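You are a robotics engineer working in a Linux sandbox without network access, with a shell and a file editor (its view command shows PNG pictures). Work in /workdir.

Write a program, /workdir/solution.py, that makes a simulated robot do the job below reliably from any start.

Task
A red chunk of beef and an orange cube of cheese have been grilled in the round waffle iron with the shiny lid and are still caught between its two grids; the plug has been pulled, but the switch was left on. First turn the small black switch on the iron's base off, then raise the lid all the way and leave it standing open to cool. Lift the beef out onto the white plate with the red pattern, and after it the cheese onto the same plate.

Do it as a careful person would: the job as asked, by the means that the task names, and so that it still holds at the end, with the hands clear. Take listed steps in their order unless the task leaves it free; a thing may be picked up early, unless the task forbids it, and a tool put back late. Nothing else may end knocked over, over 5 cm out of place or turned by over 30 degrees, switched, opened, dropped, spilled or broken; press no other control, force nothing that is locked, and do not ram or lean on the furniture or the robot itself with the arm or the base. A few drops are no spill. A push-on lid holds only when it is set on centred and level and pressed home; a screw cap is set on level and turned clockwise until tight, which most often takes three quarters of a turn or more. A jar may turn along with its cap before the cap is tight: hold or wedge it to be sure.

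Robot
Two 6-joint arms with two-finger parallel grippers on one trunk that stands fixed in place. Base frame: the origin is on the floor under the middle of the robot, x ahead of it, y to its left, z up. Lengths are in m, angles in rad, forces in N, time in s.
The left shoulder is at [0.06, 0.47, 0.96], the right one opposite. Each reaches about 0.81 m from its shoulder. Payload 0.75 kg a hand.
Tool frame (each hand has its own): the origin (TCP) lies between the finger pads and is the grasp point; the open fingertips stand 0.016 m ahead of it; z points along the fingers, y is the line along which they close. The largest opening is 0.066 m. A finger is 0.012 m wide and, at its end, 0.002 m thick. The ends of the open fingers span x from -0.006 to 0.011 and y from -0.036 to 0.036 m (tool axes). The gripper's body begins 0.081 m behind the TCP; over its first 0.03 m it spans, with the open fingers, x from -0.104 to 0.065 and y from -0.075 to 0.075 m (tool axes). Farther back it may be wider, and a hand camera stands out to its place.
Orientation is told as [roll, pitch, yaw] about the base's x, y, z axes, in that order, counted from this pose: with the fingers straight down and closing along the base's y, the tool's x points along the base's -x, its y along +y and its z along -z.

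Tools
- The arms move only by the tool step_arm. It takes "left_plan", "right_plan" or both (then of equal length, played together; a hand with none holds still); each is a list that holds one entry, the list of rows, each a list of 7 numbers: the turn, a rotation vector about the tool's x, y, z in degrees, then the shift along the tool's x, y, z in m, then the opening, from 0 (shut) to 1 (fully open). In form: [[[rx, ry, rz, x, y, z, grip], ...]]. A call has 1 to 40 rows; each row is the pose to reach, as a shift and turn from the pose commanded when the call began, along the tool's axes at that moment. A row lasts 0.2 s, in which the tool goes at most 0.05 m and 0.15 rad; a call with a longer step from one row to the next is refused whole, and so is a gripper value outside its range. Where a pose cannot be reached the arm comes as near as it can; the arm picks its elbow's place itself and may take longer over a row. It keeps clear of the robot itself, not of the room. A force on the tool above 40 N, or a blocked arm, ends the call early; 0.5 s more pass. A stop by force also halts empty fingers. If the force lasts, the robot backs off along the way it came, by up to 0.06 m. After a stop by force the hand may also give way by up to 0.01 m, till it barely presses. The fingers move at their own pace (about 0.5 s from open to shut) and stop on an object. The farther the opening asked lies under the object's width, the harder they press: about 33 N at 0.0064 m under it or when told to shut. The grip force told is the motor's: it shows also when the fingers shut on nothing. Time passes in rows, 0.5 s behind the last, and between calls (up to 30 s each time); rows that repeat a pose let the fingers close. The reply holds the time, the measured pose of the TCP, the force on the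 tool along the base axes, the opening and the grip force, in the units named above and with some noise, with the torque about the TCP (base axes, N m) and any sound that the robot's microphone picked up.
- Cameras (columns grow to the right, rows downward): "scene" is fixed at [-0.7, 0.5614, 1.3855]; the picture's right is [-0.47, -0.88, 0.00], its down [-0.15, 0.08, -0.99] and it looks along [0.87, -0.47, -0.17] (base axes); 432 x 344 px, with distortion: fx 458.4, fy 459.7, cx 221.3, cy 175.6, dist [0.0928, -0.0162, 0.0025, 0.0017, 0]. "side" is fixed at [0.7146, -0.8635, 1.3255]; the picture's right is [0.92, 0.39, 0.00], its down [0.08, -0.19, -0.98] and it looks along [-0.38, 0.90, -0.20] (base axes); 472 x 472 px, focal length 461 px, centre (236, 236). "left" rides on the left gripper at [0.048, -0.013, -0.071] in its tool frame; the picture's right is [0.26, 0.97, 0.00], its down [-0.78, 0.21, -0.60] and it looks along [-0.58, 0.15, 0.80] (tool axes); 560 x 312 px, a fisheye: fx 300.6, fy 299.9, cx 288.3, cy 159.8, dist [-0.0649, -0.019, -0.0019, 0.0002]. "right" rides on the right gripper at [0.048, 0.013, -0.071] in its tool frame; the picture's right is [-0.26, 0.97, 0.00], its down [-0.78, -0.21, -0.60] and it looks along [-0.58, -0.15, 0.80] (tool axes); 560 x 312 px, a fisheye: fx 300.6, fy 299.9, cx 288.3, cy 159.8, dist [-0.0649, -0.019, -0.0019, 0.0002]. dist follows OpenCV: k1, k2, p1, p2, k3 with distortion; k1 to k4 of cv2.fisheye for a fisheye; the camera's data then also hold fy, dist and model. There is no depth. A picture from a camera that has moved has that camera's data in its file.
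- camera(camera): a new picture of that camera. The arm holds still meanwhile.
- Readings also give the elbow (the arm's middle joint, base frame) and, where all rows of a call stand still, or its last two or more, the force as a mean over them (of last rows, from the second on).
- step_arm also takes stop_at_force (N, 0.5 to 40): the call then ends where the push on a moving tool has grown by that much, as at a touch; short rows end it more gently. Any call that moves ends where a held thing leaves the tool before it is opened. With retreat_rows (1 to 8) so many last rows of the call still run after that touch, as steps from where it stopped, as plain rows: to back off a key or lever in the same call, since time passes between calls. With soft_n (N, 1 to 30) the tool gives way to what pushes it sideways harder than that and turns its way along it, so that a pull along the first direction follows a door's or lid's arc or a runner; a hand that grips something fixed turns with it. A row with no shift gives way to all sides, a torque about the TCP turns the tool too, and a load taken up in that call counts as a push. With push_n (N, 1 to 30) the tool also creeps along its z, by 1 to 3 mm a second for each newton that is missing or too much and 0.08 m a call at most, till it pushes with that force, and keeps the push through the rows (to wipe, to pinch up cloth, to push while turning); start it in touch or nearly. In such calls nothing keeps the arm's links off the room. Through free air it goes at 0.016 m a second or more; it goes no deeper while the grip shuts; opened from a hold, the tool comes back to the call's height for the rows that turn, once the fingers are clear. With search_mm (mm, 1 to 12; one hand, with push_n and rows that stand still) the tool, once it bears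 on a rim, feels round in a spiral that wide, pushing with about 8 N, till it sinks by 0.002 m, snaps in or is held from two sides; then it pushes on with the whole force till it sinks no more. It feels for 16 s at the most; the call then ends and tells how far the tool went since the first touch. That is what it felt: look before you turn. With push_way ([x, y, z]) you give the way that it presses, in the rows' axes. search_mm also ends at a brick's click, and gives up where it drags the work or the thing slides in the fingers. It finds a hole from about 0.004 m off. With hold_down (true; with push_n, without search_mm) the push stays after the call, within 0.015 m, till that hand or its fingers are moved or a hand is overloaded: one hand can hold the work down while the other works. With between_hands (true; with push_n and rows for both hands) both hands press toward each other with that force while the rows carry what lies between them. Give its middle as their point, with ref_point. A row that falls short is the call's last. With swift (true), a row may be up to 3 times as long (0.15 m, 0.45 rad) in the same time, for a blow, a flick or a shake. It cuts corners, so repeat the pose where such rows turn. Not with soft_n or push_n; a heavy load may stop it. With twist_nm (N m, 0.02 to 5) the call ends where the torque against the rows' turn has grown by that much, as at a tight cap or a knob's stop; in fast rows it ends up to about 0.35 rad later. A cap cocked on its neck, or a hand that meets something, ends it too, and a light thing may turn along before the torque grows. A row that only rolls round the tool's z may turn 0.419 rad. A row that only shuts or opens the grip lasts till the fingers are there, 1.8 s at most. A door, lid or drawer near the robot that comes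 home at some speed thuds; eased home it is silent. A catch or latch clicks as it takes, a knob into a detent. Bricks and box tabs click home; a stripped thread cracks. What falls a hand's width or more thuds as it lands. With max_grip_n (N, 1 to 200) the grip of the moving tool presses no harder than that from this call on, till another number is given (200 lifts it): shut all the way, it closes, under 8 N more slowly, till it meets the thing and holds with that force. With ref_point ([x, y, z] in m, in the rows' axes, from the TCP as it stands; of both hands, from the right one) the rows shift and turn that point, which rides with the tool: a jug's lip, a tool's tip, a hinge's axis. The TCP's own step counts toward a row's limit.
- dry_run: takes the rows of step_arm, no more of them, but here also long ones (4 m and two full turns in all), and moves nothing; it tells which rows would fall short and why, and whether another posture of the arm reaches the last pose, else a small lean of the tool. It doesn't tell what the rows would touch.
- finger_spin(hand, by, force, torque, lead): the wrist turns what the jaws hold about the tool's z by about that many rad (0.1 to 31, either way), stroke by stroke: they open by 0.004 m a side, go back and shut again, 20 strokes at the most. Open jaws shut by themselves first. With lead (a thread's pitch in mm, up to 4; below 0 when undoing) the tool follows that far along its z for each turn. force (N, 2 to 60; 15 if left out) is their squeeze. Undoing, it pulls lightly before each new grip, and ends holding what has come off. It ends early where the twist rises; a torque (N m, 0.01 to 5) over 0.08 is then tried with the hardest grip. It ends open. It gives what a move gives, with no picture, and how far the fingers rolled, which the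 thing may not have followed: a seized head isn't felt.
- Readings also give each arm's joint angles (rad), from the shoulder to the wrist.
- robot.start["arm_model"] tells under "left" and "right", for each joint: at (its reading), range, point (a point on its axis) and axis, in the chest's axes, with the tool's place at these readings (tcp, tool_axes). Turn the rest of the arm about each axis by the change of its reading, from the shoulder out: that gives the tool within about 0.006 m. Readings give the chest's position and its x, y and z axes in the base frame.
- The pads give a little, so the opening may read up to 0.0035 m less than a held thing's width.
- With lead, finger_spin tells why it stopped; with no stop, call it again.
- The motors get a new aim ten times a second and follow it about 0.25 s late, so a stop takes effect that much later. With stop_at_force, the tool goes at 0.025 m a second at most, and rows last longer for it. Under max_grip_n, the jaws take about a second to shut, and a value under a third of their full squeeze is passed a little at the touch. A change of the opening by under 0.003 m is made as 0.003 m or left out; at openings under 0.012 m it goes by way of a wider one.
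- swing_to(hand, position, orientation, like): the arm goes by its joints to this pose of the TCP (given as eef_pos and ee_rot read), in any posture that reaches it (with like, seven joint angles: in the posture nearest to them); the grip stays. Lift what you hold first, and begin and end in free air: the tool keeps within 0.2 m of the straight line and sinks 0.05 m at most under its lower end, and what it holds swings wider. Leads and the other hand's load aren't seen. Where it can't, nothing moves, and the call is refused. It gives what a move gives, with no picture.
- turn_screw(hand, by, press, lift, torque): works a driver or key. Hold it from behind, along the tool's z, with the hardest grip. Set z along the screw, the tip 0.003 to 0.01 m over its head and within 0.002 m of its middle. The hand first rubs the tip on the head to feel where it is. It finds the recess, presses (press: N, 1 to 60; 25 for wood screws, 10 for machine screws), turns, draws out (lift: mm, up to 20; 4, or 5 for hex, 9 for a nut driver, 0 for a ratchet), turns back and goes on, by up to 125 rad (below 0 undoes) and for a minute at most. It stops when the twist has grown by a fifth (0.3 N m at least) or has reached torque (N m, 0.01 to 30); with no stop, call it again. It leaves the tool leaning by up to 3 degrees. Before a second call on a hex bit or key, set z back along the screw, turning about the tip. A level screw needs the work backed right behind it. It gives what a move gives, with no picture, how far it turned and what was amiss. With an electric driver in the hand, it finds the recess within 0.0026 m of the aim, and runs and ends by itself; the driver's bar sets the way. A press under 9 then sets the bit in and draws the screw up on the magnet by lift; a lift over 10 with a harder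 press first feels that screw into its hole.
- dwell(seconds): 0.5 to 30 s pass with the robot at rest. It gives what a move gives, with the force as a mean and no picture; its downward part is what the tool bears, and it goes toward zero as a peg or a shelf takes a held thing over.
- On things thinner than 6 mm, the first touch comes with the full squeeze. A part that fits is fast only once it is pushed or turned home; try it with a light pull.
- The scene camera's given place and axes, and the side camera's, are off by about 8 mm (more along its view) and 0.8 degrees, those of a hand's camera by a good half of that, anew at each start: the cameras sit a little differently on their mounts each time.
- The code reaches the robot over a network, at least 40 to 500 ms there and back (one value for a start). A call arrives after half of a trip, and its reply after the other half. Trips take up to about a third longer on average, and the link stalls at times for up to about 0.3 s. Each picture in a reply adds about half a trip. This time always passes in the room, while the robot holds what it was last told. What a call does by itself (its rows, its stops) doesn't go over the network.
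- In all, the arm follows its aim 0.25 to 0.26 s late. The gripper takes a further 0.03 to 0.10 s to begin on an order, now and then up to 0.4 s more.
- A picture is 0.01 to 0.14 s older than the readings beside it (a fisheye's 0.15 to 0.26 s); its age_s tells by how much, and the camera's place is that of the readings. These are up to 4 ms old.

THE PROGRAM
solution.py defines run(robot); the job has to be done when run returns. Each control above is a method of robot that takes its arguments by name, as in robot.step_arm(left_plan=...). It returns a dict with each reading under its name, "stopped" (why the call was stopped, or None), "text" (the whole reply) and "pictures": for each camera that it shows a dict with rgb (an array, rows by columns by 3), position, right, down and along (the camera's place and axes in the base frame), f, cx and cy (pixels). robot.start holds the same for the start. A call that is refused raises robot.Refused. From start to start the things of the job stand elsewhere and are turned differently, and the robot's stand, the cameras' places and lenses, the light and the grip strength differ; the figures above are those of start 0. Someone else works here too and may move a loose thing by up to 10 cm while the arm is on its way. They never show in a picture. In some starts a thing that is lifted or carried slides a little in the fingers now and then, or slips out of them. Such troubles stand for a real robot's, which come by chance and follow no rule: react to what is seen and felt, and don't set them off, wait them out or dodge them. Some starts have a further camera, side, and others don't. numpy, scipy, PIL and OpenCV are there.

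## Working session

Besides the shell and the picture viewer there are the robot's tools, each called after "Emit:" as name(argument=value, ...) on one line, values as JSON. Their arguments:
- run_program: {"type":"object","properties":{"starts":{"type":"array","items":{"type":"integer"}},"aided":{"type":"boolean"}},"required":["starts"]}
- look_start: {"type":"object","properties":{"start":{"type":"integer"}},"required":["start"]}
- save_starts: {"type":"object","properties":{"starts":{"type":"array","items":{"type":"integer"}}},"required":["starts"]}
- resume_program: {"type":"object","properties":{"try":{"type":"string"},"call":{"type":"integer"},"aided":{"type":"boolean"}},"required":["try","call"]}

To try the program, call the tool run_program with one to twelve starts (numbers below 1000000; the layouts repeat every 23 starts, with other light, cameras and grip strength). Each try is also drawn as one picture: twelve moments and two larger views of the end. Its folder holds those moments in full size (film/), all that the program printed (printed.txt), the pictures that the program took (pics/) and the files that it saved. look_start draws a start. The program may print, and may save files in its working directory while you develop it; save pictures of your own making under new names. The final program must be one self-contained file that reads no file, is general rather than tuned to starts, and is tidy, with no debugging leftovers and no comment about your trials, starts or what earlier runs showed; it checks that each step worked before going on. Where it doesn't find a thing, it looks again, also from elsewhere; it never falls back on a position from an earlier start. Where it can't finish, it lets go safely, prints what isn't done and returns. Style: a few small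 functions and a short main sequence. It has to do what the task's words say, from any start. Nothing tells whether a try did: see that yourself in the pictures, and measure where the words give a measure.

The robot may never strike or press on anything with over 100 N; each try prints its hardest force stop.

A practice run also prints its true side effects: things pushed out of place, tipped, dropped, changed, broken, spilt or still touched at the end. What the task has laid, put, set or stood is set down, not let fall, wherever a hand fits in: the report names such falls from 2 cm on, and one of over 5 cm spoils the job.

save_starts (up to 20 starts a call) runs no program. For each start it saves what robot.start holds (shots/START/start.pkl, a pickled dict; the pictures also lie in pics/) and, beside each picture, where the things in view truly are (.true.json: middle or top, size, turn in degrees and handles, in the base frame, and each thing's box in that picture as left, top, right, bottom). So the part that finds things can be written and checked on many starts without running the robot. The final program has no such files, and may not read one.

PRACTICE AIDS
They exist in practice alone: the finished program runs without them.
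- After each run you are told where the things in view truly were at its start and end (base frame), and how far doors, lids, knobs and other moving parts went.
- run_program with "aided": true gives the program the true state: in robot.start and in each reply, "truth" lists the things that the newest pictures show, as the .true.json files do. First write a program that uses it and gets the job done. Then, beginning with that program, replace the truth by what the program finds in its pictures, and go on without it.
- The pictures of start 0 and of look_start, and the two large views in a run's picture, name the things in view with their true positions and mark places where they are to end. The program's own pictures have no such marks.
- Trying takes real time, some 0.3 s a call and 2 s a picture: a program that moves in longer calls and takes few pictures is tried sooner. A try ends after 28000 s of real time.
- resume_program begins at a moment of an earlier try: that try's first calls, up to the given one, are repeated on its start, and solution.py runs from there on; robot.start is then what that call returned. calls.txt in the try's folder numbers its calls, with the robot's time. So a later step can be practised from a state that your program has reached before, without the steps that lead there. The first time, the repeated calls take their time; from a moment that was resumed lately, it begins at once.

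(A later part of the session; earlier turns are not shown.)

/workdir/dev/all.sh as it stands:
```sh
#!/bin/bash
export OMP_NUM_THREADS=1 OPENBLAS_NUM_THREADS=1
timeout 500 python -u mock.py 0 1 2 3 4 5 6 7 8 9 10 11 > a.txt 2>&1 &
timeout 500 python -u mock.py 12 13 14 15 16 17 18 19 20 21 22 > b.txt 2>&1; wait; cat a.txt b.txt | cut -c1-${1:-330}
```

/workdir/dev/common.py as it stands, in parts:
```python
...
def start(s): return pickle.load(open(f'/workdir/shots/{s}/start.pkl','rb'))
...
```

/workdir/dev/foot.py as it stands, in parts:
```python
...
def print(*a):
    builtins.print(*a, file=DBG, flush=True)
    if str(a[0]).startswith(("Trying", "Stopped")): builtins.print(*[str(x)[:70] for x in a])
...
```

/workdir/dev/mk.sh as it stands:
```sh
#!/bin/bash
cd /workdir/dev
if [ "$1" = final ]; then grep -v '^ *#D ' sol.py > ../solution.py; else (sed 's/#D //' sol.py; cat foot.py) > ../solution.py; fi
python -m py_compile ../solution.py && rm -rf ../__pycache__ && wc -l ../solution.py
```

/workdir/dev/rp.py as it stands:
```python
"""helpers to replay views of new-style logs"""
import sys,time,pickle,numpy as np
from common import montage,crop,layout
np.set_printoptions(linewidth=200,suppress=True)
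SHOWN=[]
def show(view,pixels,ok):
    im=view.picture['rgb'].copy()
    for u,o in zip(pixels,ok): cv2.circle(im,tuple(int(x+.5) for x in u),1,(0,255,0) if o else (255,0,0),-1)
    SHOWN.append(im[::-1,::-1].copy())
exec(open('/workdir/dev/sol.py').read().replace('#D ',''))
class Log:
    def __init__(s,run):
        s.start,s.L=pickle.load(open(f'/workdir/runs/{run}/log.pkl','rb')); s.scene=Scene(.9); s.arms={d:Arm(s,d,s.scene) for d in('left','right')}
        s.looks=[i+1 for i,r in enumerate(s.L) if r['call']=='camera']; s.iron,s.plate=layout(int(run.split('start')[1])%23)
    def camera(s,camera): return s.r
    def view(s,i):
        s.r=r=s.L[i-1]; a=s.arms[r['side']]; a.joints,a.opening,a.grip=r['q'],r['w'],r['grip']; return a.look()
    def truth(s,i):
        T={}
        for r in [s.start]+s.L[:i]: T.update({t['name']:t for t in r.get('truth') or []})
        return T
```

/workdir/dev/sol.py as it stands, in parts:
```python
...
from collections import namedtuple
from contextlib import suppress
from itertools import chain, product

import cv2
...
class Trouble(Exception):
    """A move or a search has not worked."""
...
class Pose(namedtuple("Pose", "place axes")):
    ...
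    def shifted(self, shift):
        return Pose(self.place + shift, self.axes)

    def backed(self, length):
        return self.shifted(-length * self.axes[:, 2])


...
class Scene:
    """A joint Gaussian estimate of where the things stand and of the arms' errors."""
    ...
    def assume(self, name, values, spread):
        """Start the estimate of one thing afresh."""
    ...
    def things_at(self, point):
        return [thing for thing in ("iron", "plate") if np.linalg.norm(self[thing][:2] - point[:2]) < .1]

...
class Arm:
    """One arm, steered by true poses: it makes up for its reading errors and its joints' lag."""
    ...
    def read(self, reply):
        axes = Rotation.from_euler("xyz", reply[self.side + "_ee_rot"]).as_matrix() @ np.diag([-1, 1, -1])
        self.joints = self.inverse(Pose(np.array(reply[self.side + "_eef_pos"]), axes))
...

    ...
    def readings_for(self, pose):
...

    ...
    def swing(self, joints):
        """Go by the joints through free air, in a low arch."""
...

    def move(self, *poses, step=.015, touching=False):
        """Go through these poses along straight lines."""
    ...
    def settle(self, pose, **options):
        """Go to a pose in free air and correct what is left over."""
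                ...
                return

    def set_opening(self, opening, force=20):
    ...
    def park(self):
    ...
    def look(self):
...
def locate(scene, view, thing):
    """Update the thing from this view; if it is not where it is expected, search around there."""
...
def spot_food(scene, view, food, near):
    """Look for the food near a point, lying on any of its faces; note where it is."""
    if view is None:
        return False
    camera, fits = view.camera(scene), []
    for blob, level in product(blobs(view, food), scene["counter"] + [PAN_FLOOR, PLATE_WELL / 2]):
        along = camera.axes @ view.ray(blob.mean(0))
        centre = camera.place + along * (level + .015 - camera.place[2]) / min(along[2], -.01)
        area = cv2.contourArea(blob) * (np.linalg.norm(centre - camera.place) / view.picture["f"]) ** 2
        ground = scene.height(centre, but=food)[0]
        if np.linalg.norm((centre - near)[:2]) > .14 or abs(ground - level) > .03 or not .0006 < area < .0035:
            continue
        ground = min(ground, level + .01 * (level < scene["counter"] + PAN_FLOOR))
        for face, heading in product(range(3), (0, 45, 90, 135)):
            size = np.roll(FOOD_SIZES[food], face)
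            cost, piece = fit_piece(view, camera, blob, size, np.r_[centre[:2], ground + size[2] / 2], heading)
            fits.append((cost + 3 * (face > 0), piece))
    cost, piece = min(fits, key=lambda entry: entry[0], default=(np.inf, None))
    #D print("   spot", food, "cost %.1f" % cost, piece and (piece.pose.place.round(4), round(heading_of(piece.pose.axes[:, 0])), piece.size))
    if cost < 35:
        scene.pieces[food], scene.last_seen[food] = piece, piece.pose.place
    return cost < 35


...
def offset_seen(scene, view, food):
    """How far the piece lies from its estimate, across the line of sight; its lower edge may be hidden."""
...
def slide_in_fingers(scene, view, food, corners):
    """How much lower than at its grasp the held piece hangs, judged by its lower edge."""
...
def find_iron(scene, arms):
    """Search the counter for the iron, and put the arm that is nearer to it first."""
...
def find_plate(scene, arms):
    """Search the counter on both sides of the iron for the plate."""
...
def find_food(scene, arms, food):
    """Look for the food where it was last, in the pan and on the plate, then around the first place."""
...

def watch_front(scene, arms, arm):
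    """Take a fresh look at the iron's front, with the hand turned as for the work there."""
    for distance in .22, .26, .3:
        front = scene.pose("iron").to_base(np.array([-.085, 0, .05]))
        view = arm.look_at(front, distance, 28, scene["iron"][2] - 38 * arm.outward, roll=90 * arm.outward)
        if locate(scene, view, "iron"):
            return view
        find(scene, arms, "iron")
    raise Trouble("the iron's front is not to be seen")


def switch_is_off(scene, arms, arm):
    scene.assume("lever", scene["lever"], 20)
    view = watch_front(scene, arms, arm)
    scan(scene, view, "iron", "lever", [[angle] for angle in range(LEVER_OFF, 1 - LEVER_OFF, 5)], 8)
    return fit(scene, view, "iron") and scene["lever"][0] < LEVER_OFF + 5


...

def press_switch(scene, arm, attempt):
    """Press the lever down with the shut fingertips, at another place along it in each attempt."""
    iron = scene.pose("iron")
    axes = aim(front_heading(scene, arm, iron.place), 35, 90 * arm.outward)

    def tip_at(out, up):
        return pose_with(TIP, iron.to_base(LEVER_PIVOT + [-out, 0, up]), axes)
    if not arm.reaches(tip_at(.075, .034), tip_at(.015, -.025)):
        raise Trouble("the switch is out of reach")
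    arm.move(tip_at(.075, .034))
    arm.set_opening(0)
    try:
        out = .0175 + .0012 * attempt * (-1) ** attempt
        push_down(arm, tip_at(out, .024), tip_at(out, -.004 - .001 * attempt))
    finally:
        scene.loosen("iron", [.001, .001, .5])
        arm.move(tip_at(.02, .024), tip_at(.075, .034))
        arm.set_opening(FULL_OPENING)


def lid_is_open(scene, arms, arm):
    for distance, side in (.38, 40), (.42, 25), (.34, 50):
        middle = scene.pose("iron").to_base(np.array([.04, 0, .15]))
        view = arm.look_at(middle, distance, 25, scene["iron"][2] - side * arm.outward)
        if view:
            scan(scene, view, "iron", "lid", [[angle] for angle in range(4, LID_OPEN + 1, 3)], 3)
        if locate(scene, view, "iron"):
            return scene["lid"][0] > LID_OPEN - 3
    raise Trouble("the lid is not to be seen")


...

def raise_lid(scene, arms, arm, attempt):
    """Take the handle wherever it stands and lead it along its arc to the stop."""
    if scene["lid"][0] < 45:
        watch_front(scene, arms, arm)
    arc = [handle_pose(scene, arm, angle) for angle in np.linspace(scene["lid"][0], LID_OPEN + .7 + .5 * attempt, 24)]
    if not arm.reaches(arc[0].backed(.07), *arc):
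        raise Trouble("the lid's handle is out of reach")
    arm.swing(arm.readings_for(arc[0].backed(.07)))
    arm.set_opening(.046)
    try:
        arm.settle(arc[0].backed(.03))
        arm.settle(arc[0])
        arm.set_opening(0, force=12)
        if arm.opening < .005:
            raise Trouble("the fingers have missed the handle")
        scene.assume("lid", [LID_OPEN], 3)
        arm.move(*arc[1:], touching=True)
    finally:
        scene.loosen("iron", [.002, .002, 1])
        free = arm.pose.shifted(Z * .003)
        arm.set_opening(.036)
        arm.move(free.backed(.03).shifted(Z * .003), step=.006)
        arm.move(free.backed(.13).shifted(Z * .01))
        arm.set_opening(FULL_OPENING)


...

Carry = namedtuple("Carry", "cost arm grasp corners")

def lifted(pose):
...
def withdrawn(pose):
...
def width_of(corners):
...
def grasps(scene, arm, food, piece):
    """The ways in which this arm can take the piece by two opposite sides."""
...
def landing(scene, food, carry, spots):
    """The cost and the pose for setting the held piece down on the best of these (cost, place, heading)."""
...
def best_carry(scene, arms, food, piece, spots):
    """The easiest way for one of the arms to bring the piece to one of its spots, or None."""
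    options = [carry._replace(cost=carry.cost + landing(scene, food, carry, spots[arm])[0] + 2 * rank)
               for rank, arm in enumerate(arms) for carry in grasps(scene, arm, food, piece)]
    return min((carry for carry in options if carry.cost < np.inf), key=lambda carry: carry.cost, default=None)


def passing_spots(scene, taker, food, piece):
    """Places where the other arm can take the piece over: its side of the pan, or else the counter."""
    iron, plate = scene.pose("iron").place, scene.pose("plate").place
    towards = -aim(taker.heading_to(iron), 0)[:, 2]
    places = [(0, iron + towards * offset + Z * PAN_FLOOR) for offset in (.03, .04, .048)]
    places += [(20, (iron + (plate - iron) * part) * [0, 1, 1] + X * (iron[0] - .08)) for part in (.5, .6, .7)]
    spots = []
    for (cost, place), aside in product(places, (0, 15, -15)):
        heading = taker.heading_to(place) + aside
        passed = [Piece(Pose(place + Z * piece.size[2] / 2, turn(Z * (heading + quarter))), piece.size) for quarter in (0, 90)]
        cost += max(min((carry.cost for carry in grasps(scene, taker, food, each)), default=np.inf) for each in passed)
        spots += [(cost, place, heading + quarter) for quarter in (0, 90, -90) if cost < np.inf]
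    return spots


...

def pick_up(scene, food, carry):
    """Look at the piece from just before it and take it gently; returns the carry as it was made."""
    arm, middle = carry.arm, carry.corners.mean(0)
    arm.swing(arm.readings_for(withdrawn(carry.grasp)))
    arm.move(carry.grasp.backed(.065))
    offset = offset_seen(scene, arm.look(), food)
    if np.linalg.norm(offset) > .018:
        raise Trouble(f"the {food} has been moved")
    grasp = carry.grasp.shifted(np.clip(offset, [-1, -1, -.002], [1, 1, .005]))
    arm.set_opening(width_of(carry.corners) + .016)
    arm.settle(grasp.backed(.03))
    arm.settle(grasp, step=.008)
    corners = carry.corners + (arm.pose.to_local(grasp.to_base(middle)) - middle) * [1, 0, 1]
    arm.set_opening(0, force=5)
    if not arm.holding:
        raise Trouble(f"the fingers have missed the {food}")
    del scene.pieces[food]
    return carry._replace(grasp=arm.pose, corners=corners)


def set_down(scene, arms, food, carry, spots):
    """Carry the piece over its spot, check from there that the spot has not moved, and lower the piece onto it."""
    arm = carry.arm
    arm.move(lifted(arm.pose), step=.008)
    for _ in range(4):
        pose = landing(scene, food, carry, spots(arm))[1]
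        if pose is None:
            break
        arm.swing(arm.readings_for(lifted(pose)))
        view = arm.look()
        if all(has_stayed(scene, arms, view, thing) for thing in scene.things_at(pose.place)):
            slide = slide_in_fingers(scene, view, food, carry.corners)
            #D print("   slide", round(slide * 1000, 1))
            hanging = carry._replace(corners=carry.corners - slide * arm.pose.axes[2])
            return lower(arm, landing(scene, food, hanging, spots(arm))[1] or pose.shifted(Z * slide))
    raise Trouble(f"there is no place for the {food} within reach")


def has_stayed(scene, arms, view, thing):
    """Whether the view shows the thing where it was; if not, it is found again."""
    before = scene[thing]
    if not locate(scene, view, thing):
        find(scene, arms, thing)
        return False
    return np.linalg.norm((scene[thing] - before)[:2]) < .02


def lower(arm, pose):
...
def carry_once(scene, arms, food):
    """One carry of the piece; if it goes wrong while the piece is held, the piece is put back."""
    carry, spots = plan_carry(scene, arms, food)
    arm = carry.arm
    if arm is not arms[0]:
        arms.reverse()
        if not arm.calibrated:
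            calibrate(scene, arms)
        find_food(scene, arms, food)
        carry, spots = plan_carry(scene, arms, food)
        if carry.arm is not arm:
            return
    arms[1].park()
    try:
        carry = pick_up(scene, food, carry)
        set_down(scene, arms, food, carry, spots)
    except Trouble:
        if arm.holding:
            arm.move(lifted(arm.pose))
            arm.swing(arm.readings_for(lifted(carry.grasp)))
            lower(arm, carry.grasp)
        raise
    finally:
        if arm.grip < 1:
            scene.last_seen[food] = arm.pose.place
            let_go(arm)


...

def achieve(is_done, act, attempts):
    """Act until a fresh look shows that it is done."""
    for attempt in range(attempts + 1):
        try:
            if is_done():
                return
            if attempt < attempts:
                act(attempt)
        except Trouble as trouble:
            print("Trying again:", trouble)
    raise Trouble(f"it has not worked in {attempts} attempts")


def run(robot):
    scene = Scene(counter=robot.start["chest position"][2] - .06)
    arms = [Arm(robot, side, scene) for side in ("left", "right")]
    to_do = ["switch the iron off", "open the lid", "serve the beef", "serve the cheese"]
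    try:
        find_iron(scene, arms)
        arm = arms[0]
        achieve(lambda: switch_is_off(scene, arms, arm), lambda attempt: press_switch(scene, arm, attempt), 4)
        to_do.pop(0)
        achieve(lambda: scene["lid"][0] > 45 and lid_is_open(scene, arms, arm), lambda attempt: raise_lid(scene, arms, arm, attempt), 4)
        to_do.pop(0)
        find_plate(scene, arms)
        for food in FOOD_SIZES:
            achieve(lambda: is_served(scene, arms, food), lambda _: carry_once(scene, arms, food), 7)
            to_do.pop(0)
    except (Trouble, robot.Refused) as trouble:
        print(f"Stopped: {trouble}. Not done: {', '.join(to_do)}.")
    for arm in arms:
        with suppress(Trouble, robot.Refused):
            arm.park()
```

```bash
cd /workdir/dev; python - <<'E'
s=open('sol.py').read()
def rep(a,b):
    global s
    assert s.count(a)==1,a
    s=s.replace(a,b)
def between(a,b,new):
    global s
    i=s.index(a); j=s.index(b,i); s=s[:i]+new+s[j:]
between('def pick_up(','def has_stayed(','''def pick_up(scene, food, carry):
    """Look at the piece from just before it and take it gently; returns the pose in which it was taken."""
    arm = carry.arm
    arm.swing(arm.readings_for(withdrawn(carry.grasp)))
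    arm.move(carry.grasp.backed(.065))
    offset = offset_seen(scene, arm.look(), food)
    if np.linalg.norm(offset) > .018:
        raise Trouble(f"the {food} has been moved")
    grasp = carry.grasp.shifted(np.clip(offset, [-1, -1, -.002], [1, 1, .005]))
    arm.set_opening(width_of(carry.corners) + .016)
    arm.settle(grasp.backed(.03))
    arm.settle(grasp, step=.008)
    arm.set_opening(0, force=5)
    if not arm.holding:
        raise Trouble(f"the fingers have missed the {food}")
    del scene.pieces[food]
    return grasp


def set_down(scene, arms, food, carry, spots):
    """Carry the piece over its spot, check from there that the spot has not moved, and lower the piece onto it."""
    arm, pose = carry.arm, carry.landing
    arm.move(lifted(arm.pose), step=.008)
    for _ in range(4):
        arm.swing(arm.readings_for(lifted(pose)))
        view = arm.look()
        if all(has_stayed(scene, arms, view, thing) for thing in scene.things_at(pose.place)):
            slide = slide_in_fingers(scene, view, food, carry.corners)
            #D print("   slide", round(slide * 1000, 1))
            return lower(arm, (landing(scene, food, carry, spots(arm))[1] or pose).shifted(Z * slide))
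        for other in list(scene.pieces):
            find_food(scene, arms, other)
        pose = landing(scene, food, carry, spots(arm))[1]
        if pose is None:
            break
    raise Trouble(f"there is no place for the {food} within reach")


''')
rep('Carry = namedtuple("Carry", "cost arm grasp corners")','Carry = namedtuple("Carry", "cost arm grasp corners landing", defaults=[None])')
between('    options = [carry._replace(cost=carry.cost + landing','def passing_spots','''    options = []
    for rank, arm in enumerate(arms):
        for carry in grasps(scene, arm, food, piece):
            cost, pose = landing(scene, food, carry, spots[arm])
            options.append(carry._replace(cost=carry.cost + cost + 2 * rank, landing=pose))
    return min((carry for carry in options if carry.landing), key=lambda carry: carry.cost, default=None)


''')
rep('''        carry = pick_up(scene, food, carry)
        set_down(scene, arms, food, carry, spots)
    except Trouble:
        if arm.holding:
            arm.move(lifted(arm.pose))
            arm.swing(''','''        carry = carry._replace(grasp=pick_up(scene, food, carry))
        set_down(scene, arms, food, carry, spots)
    except Trouble:
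        if arm.grip == 0:
            arm.move(lifted(arm.pose))
        if arm.holding:
            arm.swing(''')
open('sol.py','w').write(s)
E
cat > t9.py <<'E'
import rp,glob,sys
from rp import *
P=print; out=[]
rp.print=lambda *a: out.append(a)
for d in sorted(glob.glob('../runs/01[12]_*')):
    L=Log(d.split('/')[-1]); T=L.truth(len(L.L))
    if 'cheese cube' not in T or T['cheese cube']['centre'][2]>.94: continue
    v=L.view(L.looks[-1]); sc=L.scene; sc.assume('iron',[*L.iron,0],.01); sc.assume('plate',[*L.plate,0],[.02,.02,0])
    ok=locate(sc,v,'plate'); del out[:]
    spot_food(sc,v,'beef',sc.pose('plate').place); spot_food(sc,v,'cheese',sc.pose('plate').place)
    P(d[-11:],ok,[o[2] for o in out],[((sc.pieces[f].pose.place[:2]-sc['plate'][:2]-(np.array(T[n]['centre'][:2])-L.plate))*1000).round() for f,n in (('beef','beef chunk'),('cheese','cheese cube')) if f in sc.pieces])
E
OMP_NUM_THREADS=1 python t9.py
```

```text
011_start23 True ['cost 9.9', 'cost 1.9'] [array([ 1., -2.]), array([ 0., -1.])]
011_start25 True ['cost 21.2', 'cost 2.0'] [array([ 3., -3.]), array([1., 0.])]
011_start35 True ['cost 33.2', 'cost 8.9'] [array([  9., -10.]), array([-9., 17.])]
011_start36 True ['cost 21.3', 'cost 3.9'] [array([ 3., -2.]), array([ 1., -1.])]
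011_start37 True ['cost 31.9', 'cost 2.5'] [array([ 2., -3.]), array([1., 0.])]
011_start42 True ['cost 28.9', 'cost 8.6'] [array([ 4., -3.]), array([ 4., -3.])]
012_start41 True ['cost 23.2', 'cost 2.5'] [array([5., 1.]), array([1., 0.])]
012_start54 True ['cost 10.2', 'cost 5.8'] [array([-3.,  8.]), array([-0.,  3.])]
012_start56 True ['cost 5.7', 'cost 3.2'] [array([ 1., -1.]), array([-2.,  2.])]
012_start58 True ['cost 27.2', 'cost 2.9'] [array([ 6., -4.]), array([ 3., -0.])]
012_start60 True ['cost 19.3', 'cost 3.2'] [array([4., 1.]), array([0., 0.])]
012_start65 True ['cost 9.7', 'cost 4.8'] [array([2., 0.]), array([ 2., -1.])]
012_start68 True ['cost 16.5', 'cost 4.8'] [array([ 1., -1.]), array([1., 1.])]
```

```bash
cd /workdir/dev; python - <<'E'
s=open('sol.py').read()
def rep(a,b,n=1):
    global s
    assert s.count(a)==n,(a,s.count(a))
    s=s.replace(a,b)
def between(a,b,new):
    global s
    i=s.index(a); j=s.index(b,i) if b else len(s); s=s[:i]+new+s[j:]
rep('''    if cost < 35:
        scene.pieces[food], scene.last_seen[food] = piece, piece.pose.place
    return cost < 35
''','''    partly_hidden = any(np.linalg.norm(scene.pieces[other].pose.place - near) < .08 for other in scene.pieces.keys() - {food})
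    if cost > (100 if partly_hidden else 35):
        return False
    scene.pieces[food], scene.last_seen[food] = piece, piece.pose.place
    return True
''')
rep('''def watch_front(scene, arms, arm):
    """Take a fresh look at the iron's front, with the hand turned as for the work there."""
''','''def watch_front(scene, arms):
    """Take a fresh look at the iron's front, with the hand turned as for the work there."""
    arm = arms[0]
''')
rep('def switch_is_off(scene, arms, arm):','def switch_is_off(scene, arms):')
rep('watch_front(scene, arms, arm)','watch_front(scene, arms)',2)
rep('''def press_switch(scene, arm, attempt):
    """Press the lever down with the shut fingertips, at another place along it in each attempt."""
    iron = scene.pose("iron")
''','''def press_switch(scene, arms, attempt):
    """Press the lever down with the shut fingertips, at another place along it in each attempt."""
    arm, iron = arms[0], scene.pose("iron")
''')
rep('''def lid_is_open(scene, arms, arm):
    for''','''def lid_is_open(scene, arms):
    if scene["lid"][0] < 45:
        return False
    arm = arms[0]
    for''')
rep('''def raise_lid(scene, arms, arm, attempt):
    """Take the handle wherever it stands and lead it along its arc to the stop."""
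''','''def raise_lid(scene, arms, attempt):
    """Take the handle wherever it stands and lead it along its arc to the stop."""
    arm = arms[0]
''')
between('def achieve(',None,'''def achieve(is_done, act, attempts):
    """Act until a fresh look shows that it is done."""
    for attempt in range(attempts + 1):
        try:
            if is_done():
                return
            if attempt < attempts:
                act(attempt)
        except Trouble as trouble:
            print("Trying again:", trouble)
    raise Trouble(f"it has not worked in {attempts} attempts")


def switch_off(scene, arms):
    find_iron(scene, arms)
    achieve(partial(switch_is_off, scene, arms), partial(press_switch, scene, arms), 5)


def open_lid(scene, arms):
    achieve(partial(lid_is_open, scene, arms), partial(raise_lid, scene, arms), 4)


def serve(scene, arms, food):
    if "plate" not in scene.slots:
        find_plate(scene, arms)
    achieve(partial(is_served, scene, arms, food), lambda _: carry_once(scene, arms, food), 7)


def run(robot):
    scene = Scene(counter=robot.start["chest position"][2] - .06)
    arms = [Arm(robot, side, scene) for side in ("left", "right")]
    to_do = {"switch the iron off": switch_off,
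             "open the lid": open_lid,
             "serve the beef": partial(serve, food="beef"),
             "serve the cheese": partial(serve, food="cheese"),
             "see that the beef is still on the plate": partial(serve, food="beef")}
    try:
        for name in list(to_do):
            to_do[name](scene, arms)
            del to_do[name]
    except (Trouble, robot.Refused) as trouble:
        print(f"Stopped: {trouble}. Not done: {', '.join(to_do)}.")
    for arm in arms:
        with suppress(Trouble, robot.Refused):
            arm.park()
''')
rep('from contextlib import suppress\n','from contextlib import suppress\nfrom functools import partial\n')
open('sol.py','w').write(s)
E
./all.sh 260
```

```text
== 0 [0 0] calls 78 rows 441 cpu 5 | lb h0 e65 e38 dip55 t0 14,-15,22 | lc h0 e73 e57 dip55 t0 -14,15,21
== 1 [0 0] calls 78 rows 448 cpu 20 | lb h-90 e51 e29 dip41 t5 -20,-17,23 | lc h0 e73 e38 dip49 t5 -17,40,28
     tight {'set_down/body/iron': 0, 'set_down/body/plate': 5, 'let_go/body/iron': -1, 'let_go/body/plate': 5}
== 2 [0 0] calls 81 rows 464 cpu 8 | rb h0 e91 e123 dip55 t0 20,-1,21 | rc h0 e79 e130 dip55 t0 -20,1,21
== 3 [0 0] calls 78 rows 466 cpu 7 | lb h0 e89 e40 dip54 t0 10,-17,21 | lc h0 e101 e58 dip54 t0 -10,17,20
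== 4 [0 0] calls 78 rows 493 cpu 21 | lb h-90 e61 e23 dip36 t10 -18,-19,25 | lc h-90 e65 e31 dip34 t5 14,25,22
     tight {'set_down/body/plate': 3, 'set_down/body/lid': 7, 'let_go/body/plate': 3}
== 5 [0 0] calls 78 rows 465 cpu 12 | lb h-90 e61 e30 dip40 t5 13,-15,23 | lc h0 e86 e33 dip54 t0 -18,20,21
== 6 [0 0] calls 78 rows 449 cpu 9 | lb h0 e78 e27 dip50 t5 12,-16,23 | lc h0 e86 e42 dip55 t0 -12,16,20
== 7 [0 0] calls 78 rows 448 cpu 8 | lb h0 e81 e32 dip54 t0 11,-17,21 | lc h0 e91 e53 dip54 t0 -11,17,20
== 8 [0 0] calls 78 rows 470 cpu 21 | lb h-90 e68 e32 dip36 t10 -23,-12,25 | lc h-90 e74 e32 dip41 t5 17,25,23
     tight {'set_down/body/plate': 3, 'let_go/body/plate': 3}
== 9 [0 0] calls 78 rows 471 cpu 20 | lb h-90 e93 e27 dip41 t5 9,-18,23 | lc h0 e101 e30 dip55 t0 -12,25,20
== 10 [0 0] calls 78 rows 467 cpu 21 | lb h-90 e57 e26 dip41 t5 -20,-17,23 | lc h-90 e62 e31 dip40 t5 16,23,22
     tight {'set_down/body/plate': 5, 'let_go/body/plate': 5}
== 11 [0 0] calls 78 rows 468 cpu 12 | lb h0 e89 e36 dip55 t0 9,-18,22 | lc h0 e101 e56 dip55 t0 -9,18,21
== 12 [0 0] calls 107 rows 656 cpu 56 | lb h-90 e62 e83 dip55 t0 -68,309,66 | rb h55 e18 e81 dip45 t5 17,11,23 | lc h0 e95 e29 dip30 t10 -14,41,28
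     tight {'pick_up/fing/iron': -1, 'pick_up/body/iron': -2, 'set_down/body/iron': 1}
== 13 [0 0] calls 81 rows 506 cpu 8 | rb h0 e92 e86 dip55 t0 19,-8,21 | rc h0 e88 e97 dip55 t0 -19,8,20
== 14 [0 0] calls 110 rows 644 cpu 87 | rb h90 e29 e92 dip45 t5 18,9,23 | lc h0 e64 e65 dip55 t0 -55,281,65 | rc h51 e35 e95 dip55 t0 -25,-12,20
== 15 [0 0] calls 78 rows 456 cpu 16 | lb h-89 e57 e32 dip40 t5 12,-16,24 | lc h0 e80 e35 dip54 t0 -17,22,21
== 16 [0 0] calls 78 rows 454 cpu 26 | lb h-90 e75 e29 dip41 t5 -24,-12,23 | lc h-90 e83 e34 dip41 t5 21,18,22
     tight {'set_down/body/plate': 5, 'let_go/body/plate': 5}
== 17 [0 0] calls 78 rows 466 cpu 33 | lb h-90 e75 e32 dip46 t0 -21,-15,22 | lc h0 e84 e39 dip55 t0 -13,42,27
     tight {'set_down/body/iron': 0, 'let_go/body/iron': 0}
== 18 [0 0] calls 81 rows 451 cpu 19 | rb h0 e90 e129 dip55 t0 20,5,22 | rc h90 e79 e136 dip55 t0 -20,-5,21
== 19 [0 0] calls 78 rows 461 cpu 25 | lb h-89 e75 e24 dip36 t10 -30,0,28 | lc h-90 e86 e31 dip35 t5 14,31,25
== 20 [0 0] calls 78 rows 464 cpu 8 | lb h0 e89 e35 dip50 t5 8,-19,23 | lc h0 e101 e48 dip55 t0 -8,19,20
== 21 [0 0] calls 78 rows 460 cpu 20 | lb h-90 e68 e30 dip41 t5 -21,-16,23 | lc h-90 e74 e35 dip41 t5 18,22,22
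     tight {'set_down/body/plate': 4, 'let_go/body/plate': 4}
== 22 [0 0] calls 78 rows 463 cpu 19 | lb h-90 e68 e24 dip40 t5 -22,-14,23 | lc h-90 e74 e30 dip41 t5 19,21,22
     tight {'set_down/body/plate': 5, 'let_go/body/plate': 5}
```

```bash
cd /workdir/dev; ./mk.sh; ls ../runs/012_start65 ../runs/012_start65/film; cat ../shots/1/pics/000_side.true.json | head -c 1500
```

```text
1125 ../solution.py
../runs/012_start65:
calls.txt
debug.txt
film
film.png
fits0.jpg
fits1.jpg
log.pkl
pics
printed.txt
solution.py

../runs/012_start65/film:
00_0s.png
01_27s.png
02_40s.png
03_59s.png
04_75s.png
05_96s.png
06_108s.png
07_137s.png
08_157s.png
09_187s.png
10_230s.png
11_262s.png
{"time_s": 0.0, "things": [{"name": "waffle iron switch", "centre": [0.436, 0.18, 0.93], "handles": [[0.431, 0.18, 0.933]], "moves": "turns", "axis": [0.0, 1.0, 0.0], "pivot": [0.447, 0.18, 0.925], "now": 50.0, "shut_open": [0.0, 50.0], "box": [123, 320, 131, 328]}, {"name": "waffle iron lid", "centre": [0.547, 0.18, 0.996], "handles": [[0.419, 0.18, 1.005]], "moves": "turns", "axis": [0.0, 1.0, 0.0], "pivot": [0.652, 0.18, 0.977], "now": 5.4, "shut_open": [0.0, 100.0], "box": [51, 238, 144, 315]}, {"name": "cake plate", "centre": [0.542, -0.079, 0.912], "size": [0.18, 0.18, 0.024], "yaw": 156.0, "tilt": 0, "foot_top_z": [0.9, 0.924], "box": [169, 215, 245, 272]}, {"name": "kitchen scale tare button", "centre": [0.464, -0.435, 0.919], "handles": [[0.464, -0.435, 0.921]], "moves": "slides", "axis": [0.0, 0.0, -1.0], "now": -0.0, "shut_open": [0.0, 0.002], "box": [338, 199, 345, 204]}, {"name": "kitchen scale", "centre": [0.55, -0.38, 0.909], "size": [0.17, 0.22, 0.018], "yaw": -90.0, "tilt": 0, "foot_top_z": [0.9, 0.918], "box": [255, 160, 353, 229]}, {"name": "waffle iron", "centre": [0.552, 0.18,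 0.936], "size": [0.216, 0.22, 0.072], "yaw": -90.0, "tilt": 0, "foot_top_z": [0.9, 0.972], "box": [54, 238, 155, 338]}]}
```

View /workdir/runs/012_start65/film.png

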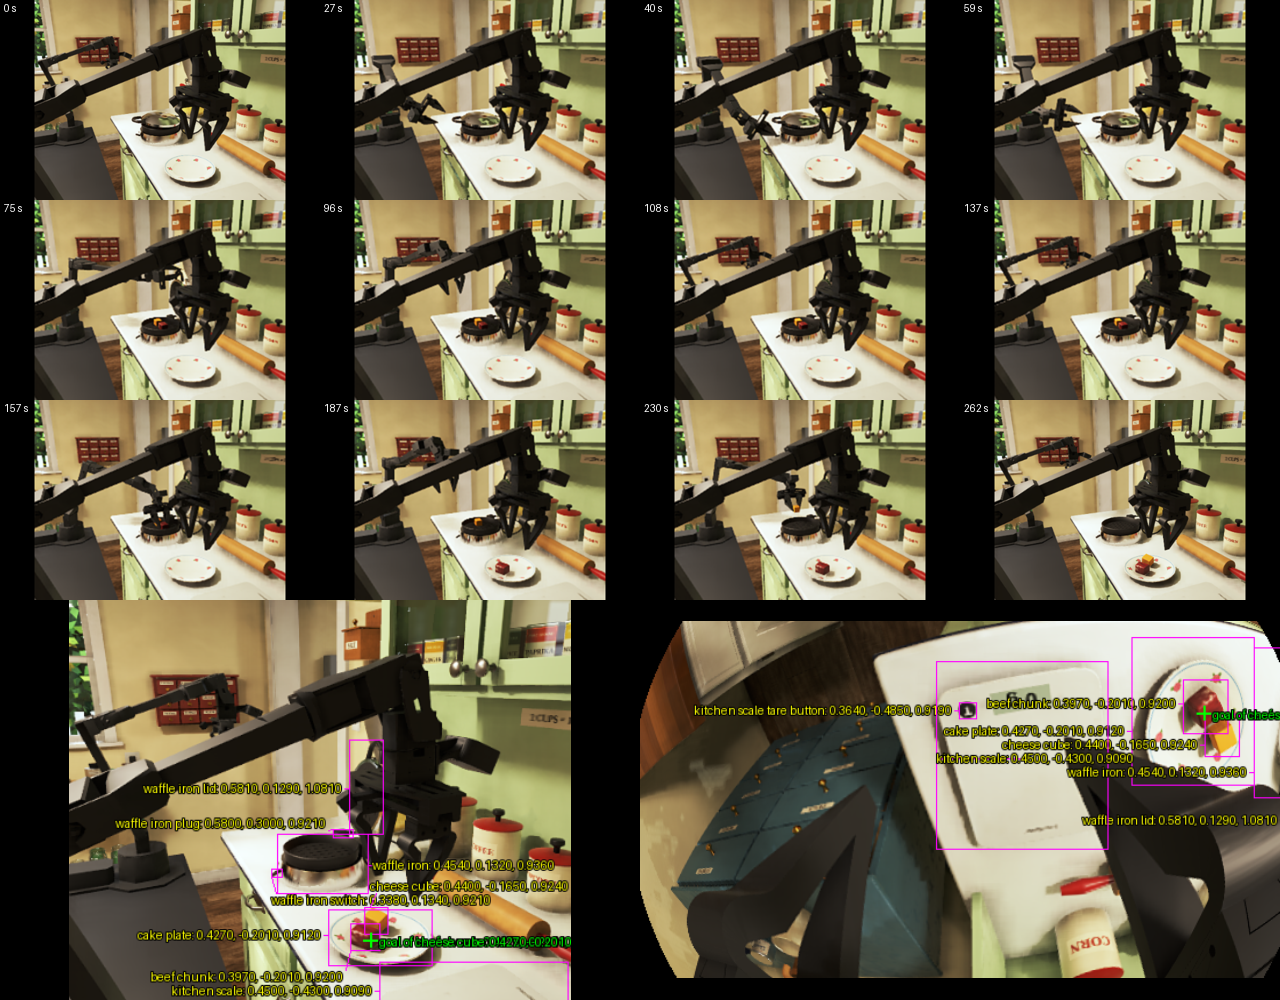

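Emit:
run_program(starts=[27,81,70,86,74,75,78,85])

```text
start 27: the program ran to its end; ended at 200 s after 94 calls; force stops 1, the hardest at 40 N; side effects: none; picture: runs/013_start27/film.png
truly, at the start (base frame, m): waffle iron lid middle [0.547, 0.28, 0.996], turned to 5.4 degrees (shut 0.0, open 100.0); cake plate middle [0.604, -0.049, 0.912], turned -77.0 degrees; waffle iron middle [0.552, 0.28, 0.936], turned -90.0 degrees; kitchen scale middle [0.55, -0.28, 0.909], turned -90.0 degrees; waffle iron plug middle [0.68, 0.45, 0.921], turned 90.0 degrees
truly, at the end (base frame, m): waffle iron switch middle [0.436, 0.28, 0.92], turned to -0.0 degrees (shut 0.0, open 50.0); waffle iron lid middle [0.677, 0.28, 1.081], turned to 98.8 degrees (shut 0.0, open 100.0); beef chunk middle [0.575, -0.067, 0.92], turned 130.0 degrees; cake plate middle [0.604, -0.049, 0.912], turned -77.0 degrees; cheese cube middle [0.603, -0.026, 0.919], turned 138.0 degrees; waffle iron middle [0.552, 0.28, 0.936], turned -90.0 degrees; kitchen scale middle [0.55, -0.28, 0.909], turned -90.0 degrees; waffle iron plug middle [0.68, 0.45, 0.921], turned 90.0 degrees
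truly, parts that move: waffle iron lid turns from 0 (shut) to 100 (open) degrees: 5.4 at the start, 4.4 to 98.8 on the way, 98.8 at the end; waffle iron switch turns from 0 (shut) to 50 (open) degrees: 50 at the start, -0 to 50 on the way, -0 at the end; kitchen scale tare button slides from 0 (shut) to 2 (open) mm: -0 at the start, -0 to -0 on the way, -0 at the end; baking left drawer slides from 0 (shut) to 345 (open) mm: 0 at the start, 0 to 0 on the way, 0 at the end; baking right drawer slides from 0 (shut) to 345 (open) mm: 0 at the start, 0 to 0 on the way, 0 at the end; sifter crank turns from 0 (shut) to 360 (open) degrees: 0 at the start, 0 to 0 on the way, 0 at the end
Trying again: stopped in row 8 (left hand): the force on the tool passed its limit a
calls 94 real 835 clock [200.1]

start 81: the program ran to its end; ended at 294 s after 125 calls; force stops 2, the hardest at 40 N; side effects: none; picture: runs/013_start81/film.png
truly, at the start (base frame, m): waffle iron switch middle [0.386, 0.18, 0.93], turned to 50.0 degrees (shut 0.0, open 50.0); waffle iron lid middle [0.497, 0.18, 0.996], turned to 5.4 degrees (shut 0.0, open 100.0); beef chunk middle [0.501, 0.147, 0.965], turned 90.0 degrees; cake plate middle [0.544, -0.169, 0.912], turned -172.0 degrees; kitchen scale tare button middle [0.414, -0.435, 0.919], slid to -0.0 (shut 0.0, open 0.002); kitchen scale middle [0.5, -0.38, 0.909], turned -90.0 degrees; waffle iron plug middle [0.63, 0.35, 0.921], turned 90.0 degrees; waffle iron middle [0.502, 0.18, 0.936], turned -90.0 degrees
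truly, at the end (base frame, m): waffle iron switch middle [0.391, 0.195, 0.92], turned to -0.0 degrees (shut 0.0, open 50.0); waffle iron lid middle [0.633, 0.177, 1.081], turned to 100.0 degrees (shut 0.0, open 100.0); beef chunk middle [0.565, -0.158, 0.92], turned 29.0 degrees; cake plate middle [0.544, -0.169, 0.912], turned -173.0 degrees; cheese cube middle [0.522, -0.144, 0.919], turned 129.0 degrees; kitchen scale tare button middle [0.414, -0.435, 0.919], slid to -0.0 (shut 0.0, open 0.002); kitchen scale middle [0.5, -0.38, 0.909], turned -90.0 degrees; waffle iron plug middle [0.63, 0.35, 0.921], turned 90.0 degrees; waffle iron middle [0.507, 0.186, 0.936], turned -94.0 degrees
truly, parts that move: waffle iron switch turns from 0 (shut) to 50 (open) degrees: 50 at the start, -0 to 50 on the way, -0 at the end; waffle iron lid turns from 0 (shut) to 100 (open) degrees: 5.4 at the start, 4.8 to 100 on the way, 100 at the end; kitchen scale tare button slides from 0 (shut) to 2 (open) mm: -0 at the start, -0 to -0 on the way, -0 at the end; baking left drawer slides from 0 (shut) to 345 (open) mm: 0 at the start, 0 to 0 on the way, 0 at the end; baking right drawer slides from 0 (shut) to 345 (open) mm: 0 at the start, 0 to 0 on the way, 0 at the end; sifter crank turns from 0 (shut) to 360 (open) degrees: 0 at the start, 0 to 0 on the way, 0 at the end
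calls 125 real 1050 clock [294.3]

start 70: the program ran to its end; ended at 172 s after 81 calls; force stops 0; side effects: none; picture: runs/013_start70/film.png
truly, at the start (base frame, m): waffle iron switch middle [0.436, 0.18, 0.93], turned to 50.0 degrees (shut 0.0, open 50.0); waffle iron lid middle [0.547, 0.18, 0.996], turned to 5.4 degrees (shut 0.0, open 100.0); beef chunk middle [0.551, 0.147, 0.965], turned 90.0 degrees; cake plate middle [0.542, -0.079, 0.912], turned 156.0 degrees; kitchen scale tare button middle [0.464, -0.435, 0.919], slid to -0.0 (shut 0.0, open 0.002); kitchen scale middle [0.55, -0.38, 0.909], turned -90.0 degrees; waffle iron middle [0.552, 0.18, 0.936], turned -90.0 degrees
truly, at the end (base frame, m): waffle iron switch middle [0.441, 0.194, 0.92], turned to -0.0 degrees (shut 0.0, open 50.0); waffle iron lid middle [0.683, 0.178, 1.081], turned to 100.0 degrees (shut 0.0, open 100.0); beef chunk middle [0.525, -0.103, 0.92], turned 124.0 degrees; cake plate middle [0.542, -0.079, 0.912], turned 155.0 degrees; cheese cube middle [0.53, -0.053, 0.919], turned 125.0 degrees; kitchen scale tare button middle [0.464, -0.435, 0.919], slid to -0.0 (shut 0.0, open 0.002); kitchen scale middle [0.55, -0.38, 0.909], turned -90.0 degrees; waffle iron middle [0.556, 0.186, 0.936], turned -94.0 degrees
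truly, parts that move: waffle iron switch turns from 0 (shut) to 50 (open) degrees: 50 at the start, -0 to 50 on the way, -0 at the end; waffle iron lid turns from 0 (shut) to 100 (open) degrees: 5.4 at the start, 4.9 to 100 on the way, 100 at the end; kitchen scale tare button slides from 0 (shut) to 2 (open) mm: -0 at the start, -0 to -0 on the way, -0 at the end; baking left drawer slides from 0 (shut) to 345 (open) mm: 0 at the start, 0 to 0 on the way, 0 at the end; baking right drawer slides from 0 (shut) to 345 (open) mm: 0 at the start, 0 to 0 on the way, 0 at the end
calls 81 real 705 clock [172.4]

start 86: the program ran to its end; ended at 213 s after 80 calls; force stops 0; side effects: none; picture: runs/013_start86/film.png
truly, at the start (base frame, m): waffle iron switch middle [0.336, 0.13, 0.93], turned to 50.0 degrees (shut 0.0, open 50.0); waffle iron lid middle [0.447, 0.13, 0.996], turned to 5.4 degrees (shut 0.0, open 100.0); beef chunk middle [0.451, 0.097, 0.965], turned 90.0 degrees; cake plate middle [0.481, -0.104, 0.912], turned -179.0 degrees; kitchen scale tare button middle [0.364, -0.485, 0.919], slid to -0.0 (shut 0.0, open 0.002); kitchen scale middle [0.45, -0.43, 0.909], turned -90.0 degrees; waffle iron plug middle [0.58, 0.3, 0.921], turned 90.0 degrees; waffle iron middle [0.452, 0.13, 0.936], turned -90.0 degrees
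truly, at the end (base frame, m): waffle iron switch middle [0.338, 0.133, 0.92], turned to -0.0 degrees (shut 0.0, open 50.0); waffle iron lid middle [0.58, 0.128, 1.081], turned to 100.0 degrees (shut 0.0, open 100.0); beef chunk middle [0.459, -0.123, 0.92], turned 123.0 degrees; cake plate middle [0.481, -0.104, 0.912], turned -179.0 degrees; cheese cube middle [0.457, -0.077, 0.919], turned 37.0 degrees; kitchen scale tare button middle [0.364, -0.485, 0.919], slid to -0.0 (shut 0.0, open 0.002); kitchen scale middle [0.45, -0.43, 0.909], turned -90.0 degrees; waffle iron plug middle [0.58, 0.3, 0.921], turned 90.0 degrees; waffle iron middle [0.454, 0.131, 0.936], turned -91.0 degrees
truly, parts that move: waffle iron switch turns from 0 (shut) to 50 (open) degrees: 50 at the start, -0 to 50 on the way, -0 at the end; waffle iron lid turns from 0 (shut) to 100 (open) degrees: 5.4 at the start, 4.8 to 100 on the way, 100 at the end; kitchen scale tare button slides from 0 (shut) to 2 (open) mm: -0 at the start, -0 to -0 on the way, -0 at the end; baking left drawer slides from 0 (shut) to 345 (open) mm: 0 at the start, 0 to 0 on the way, 0 at the end; baking right drawer slides from 0 (shut) to 345 (open) mm: 0 at the start, 0 to 0 on the way, 0 at the end
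calls 80 real 828 clock [212.4]

start 74: the program ran to its end; ended at 187 s after 85 calls; force stops 0; side effects: none; picture: runs/013_start74/film.png
truly, at the start (base frame, m): waffle iron switch middle [0.436, 0.28, 0.93], turned to 50.0 degrees (shut 0.0, open 50.0); waffle iron lid middle [0.547, 0.28, 0.996], turned to 5.4 degrees (shut 0.0, open 100.0); cake plate middle [0.531, -0.061, 0.912], turned 74.0 degrees; cheese cube middle [0.55, 0.312, 0.964], turned 90.0 degrees; kitchen scale tare button middle [0.464, -0.335, 0.919], slid to -0.0 (shut 0.0, open 0.002); waffle iron middle [0.552, 0.28, 0.936], turned -90.0 degrees; kitchen scale middle [0.55, -0.28, 0.909], turned -90.0 degrees; waffle iron plug middle [0.68, 0.45, 0.921], turned 90.0 degrees
truly, at the end (base frame, m): waffle iron switch middle [0.438, 0.289, 0.92], turned to -0.0 degrees (shut 0.0, open 50.0); waffle iron lid middle [0.68, 0.279, 1.081], turned to 100.0 degrees (shut 0.0, open 100.0); beef chunk middle [0.547, -0.075, 0.92], turned 127.0 degrees; cake plate middle [0.531, -0.061, 0.912], turned 74.0 degrees; cheese cube middle [0.517, -0.044, 0.919], turned 41.0 degrees; kitchen scale tare button middle [0.464, -0.335, 0.919], slid to -0.0 (shut 0.0, open 0.002); waffle iron middle [0.554, 0.284, 0.936], turned -92.0 degrees; kitchen scale middle [0.55, -0.28, 0.909], turned -90.0 degrees
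truly, parts that move: waffle iron switch turns from 0 (shut) to 50 (open) degrees: 50 at the start, -0 to 50 on the way, -0 at the end; waffle iron lid turns from 0 (shut) to 100 (open) degrees: 5.4 at the start, 4.8 to 100 on the way, 100 at the end; kitchen scale tare button slides from 0 (shut) to 2 (open) mm: -0 at the start, -0 to -0 on the way, -0 at the end; baking left drawer slides from 0 (shut) to 345 (open) mm: 0 at the start, 0 to 0 on the way, 0 at the end; baking right drawer slides from 0 (shut) to 345 (open) mm: 0 at the start, 0 to 0 on the way, 0 at the end
calls 85 real 752 clock [187.1]

start 75: the program ran to its end; ended at 176 s after 85 calls; force stops 0; side effects: none; picture: runs/013_start75/film.png
truly, at the start (base frame, m): waffle iron switch middle [0.436, 0.28, 0.93], turned to 50.0 degrees (shut 0.0, open 50.0); waffle iron lid middle [0.547, 0.28, 0.996], turned to 5.4 degrees (shut 0.0, open 100.0); beef chunk middle [0.551, 0.247, 0.965], turned 90.0 degrees; cake plate middle [0.484, -0.069, 0.912], turned 167.0 degrees; cheese cube middle [0.55, 0.312, 0.964], turned 90.0 degrees; waffle iron middle [0.552, 0.28, 0.936], turned -90.0 degrees; kitchen scale middle [0.55, -0.28, 0.909], turned -90.0 degrees; waffle iron plug middle [0.68, 0.45, 0.921], turned 90.0 degrees
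truly, at the end (base frame, m): waffle iron switch middle [0.438, 0.288, 0.92], turned to -0.0 degrees (shut 0.0, open 50.0); waffle iron lid middle [0.68, 0.279, 1.081], turned to 100.0 degrees (shut 0.0, open 100.0); beef chunk middle [0.5, -0.088, 0.92], turned 33.0 degrees; cake plate middle [0.484, -0.069, 0.912], turned 167.0 degrees; cheese cube middle [0.477, -0.061, 0.919], turned 37.0 degrees; waffle iron middle [0.554, 0.284, 0.936], turned -92.0 degrees; kitchen scale middle [0.55, -0.28, 0.909], turned -90.0 degrees; waffle iron plug middle [0.68, 0.45, 0.921], turned 90.0 degrees
truly, parts that move: waffle iron switch turns from 0 (shut) to 50 (open) degrees: 50 at the start, -0 to 50 on the way, -0 at the end; waffle iron lid turns from 0 (shut) to 100 (open) degrees: 5.4 at the start, 4.9 to 100 on the way, 100 at the end; baking left drawer slides from 0 (shut) to 345 (open) mm: 0 at the start, 0 to 0 on the way, 0 at the end; baking right drawer slides from 0 (shut) to 345 (open) mm: 0 at the start, 0 to 0 on the way, 0 at the end; kitchen scale tare button slides from 0 (shut) to 2 (open) mm: -0 at the start, -0 to -0 on the way, -0 at the end
calls 85 real 683 clock [175.8]

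start 78: the program ran to its end; ended at 196 s after 88 calls; force stops 1, the hardest at 40 N; side effects: none; picture: runs/013_start78/film.png
truly, at the start (base frame, m): waffle iron switch middle [0.286, 0.18, 0.93], turned to 50.0 degrees (shut 0.0, open 50.0); waffle iron lid middle [0.397, 0.18, 0.996], turned to 5.4 degrees (shut 0.0, open 100.0); cake plate middle [0.378, -0.169, 0.912], turned -80.0 degrees; cheese cube middle [0.4, 0.212, 0.964], turned 90.0 degrees; kitchen scale tare button middle [0.314, -0.435, 0.919], slid to -0.0 (shut 0.0, open 0.002); kitchen scale middle [0.4, -0.38, 0.909], turned -90.0 degrees; waffle iron plug middle [0.53, 0.35, 0.921], turned 90.0 degrees; waffle iron middle [0.402, 0.18, 0.936], turned -90.0 degrees; thyme tin middle [0.656, -0.415, 1.391], turned -90.0 degrees; baking left drawer middle [0.448, 0.329, 0.772], slid to 0.0 (shut 0.0, open 0.345); sage tin middle [0.657, -0.339, 1.391], turned -97.0 degrees; sifter crank middle [0.73, 0.565, 1.067], turned to 0.0 degrees (shut 0.0, open 360.0)
truly, at the end (base frame, m): waffle iron switch middle [0.288, 0.183, 0.92], turned to -0.0 degrees (shut 0.0, open 50.0); waffle iron lid middle [0.531, 0.178, 1.081], turned to 100.0 degrees (shut 0.0, open 100.0); beef chunk middle [0.388, -0.192, 0.92], turned 118.0 degrees; cake plate middle [0.378, -0.169, 0.912], turned -80.0 degrees; cheese cube middle [0.37, -0.155, 0.919], turned 38.0 degrees; kitchen scale tare button middle [0.314, -0.435, 0.919], slid to -0.0 (shut 0.0, open 0.002); kitchen scale middle [0.4, -0.38, 0.909], turned -90.0 degrees; waffle iron plug middle [0.53, 0.35, 0.921], turned 90.0 degrees; waffle iron middle [0.404, 0.18, 0.936], turned -91.0 degrees; thyme tin middle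 [0.656, -0.415, 1.391], turned -90.0 degrees; baking left drawer middle [0.448, 0.329, 0.772], slid to 0.0 (shut 0.0, open 0.345); sage tin middle [0.657, -0.339, 1.391], turned -97.0 degrees; sifter crank middle [0.73, 0.565, 1.067], turned to 0.0 degrees (shut 0.0, open 360.0)
truly, parts that move: waffle iron switch turns from 0 (shut) to 50 (open) degrees: 50 at the start, -0 to 50 on the way, -0 at the end; waffle iron lid turns from 0 (shut) to 100 (open) degrees: 5.4 at the start, 4.9 to 100 on the way, 100 at the end; kitchen scale tare button slides from 0 (shut) to 2 (open) mm: -0 at the start, -0 to -0 on the way, -0 at the end; baking left drawer slides from 0 (shut) to 345 (open) mm: 0 at the start, 0 to 0 on the way, 0 at the end; sifter crank turns from 0 (shut) to 360 (open) degrees: 0 at the start, 0 to 0 on the way, 0 at the end; baking right drawer slides from 0 (shut) to 345 (open) mm: 0 at the start, 0 to 0 on the way, 0 at the end
calls 88 real 751 clock [195.8]

start 85: the program ran to its end; ended at 205 s after 84 calls; force stops 0; side effects: none; picture: runs/013_start85/film.png
truly, at the start (base frame, m): waffle iron switch middle [0.336, 0.13, 0.93], turned to 50.0 degrees (shut 0.0, open 50.0); waffle iron lid middle [0.447, 0.13, 0.996], turned to 5.4 degrees (shut 0.0, open 100.0); beef chunk middle [0.451, 0.097, 0.965], turned 90.0 degrees; cake plate middle [0.392, -0.182, 0.912], turned -175.0 degrees; kitchen scale tare button middle [0.364, -0.485, 0.919], slid to -0.0 (shut 0.0, open 0.002); kitchen scale middle [0.45, -0.43, 0.909], turned -90.0 degrees; waffle iron plug middle [0.58, 0.3, 0.921], turned 90.0 degrees; waffle iron middle [0.452, 0.13, 0.936], turned -90.0 degrees
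truly, at the end (base frame, m): waffle iron switch middle [0.338, 0.135, 0.92], turned to -0.0 degrees (shut 0.0, open 50.0); waffle iron lid middle [0.58, 0.129, 1.081], turned to 100.0 degrees (shut 0.0, open 100.0); beef chunk middle [0.372, -0.196, 0.92], turned 111.0 degrees; cake plate middle [0.392, -0.182, 0.912], turned -175.0 degrees; cheese cube middle [0.396, -0.149, 0.919], turned 15.0 degrees; kitchen scale tare button middle [0.364, -0.485, 0.919], slid to -0.0 (shut 0.0, open 0.002); kitchen scale middle [0.45, -0.43, 0.909], turned -90.0 degrees; waffle iron plug middle [0.58, 0.3, 0.921], turned 90.0 degrees; waffle iron middle [0.454, 0.132, 0.936], turned -92.0 degrees
truly, parts that move: waffle iron switch turns from 0 (shut) to 50 (open) degrees: 50 at the start, -0 to 50 on the way, -0 at the end; waffle iron lid turns from 0 (shut) to 100 (open) degrees: 5.4 at the start, 4.9 to 100 on the way, 100 at the end; kitchen scale tare button slides from 0 (shut) to 2 (open) mm: -0 at the start, -0 to -0 on the way, -0 at the end; baking left drawer slides from 0 (shut) to 345 (open) mm: 0 at the start, 0 to 0 on the way, 0 at the end; baking right drawer slides from 0 (shut) to 345 (open) mm: 0 at the start, 0 to 0 on the way, 0 at the end
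calls 84 real 763 clock [204.7]
```

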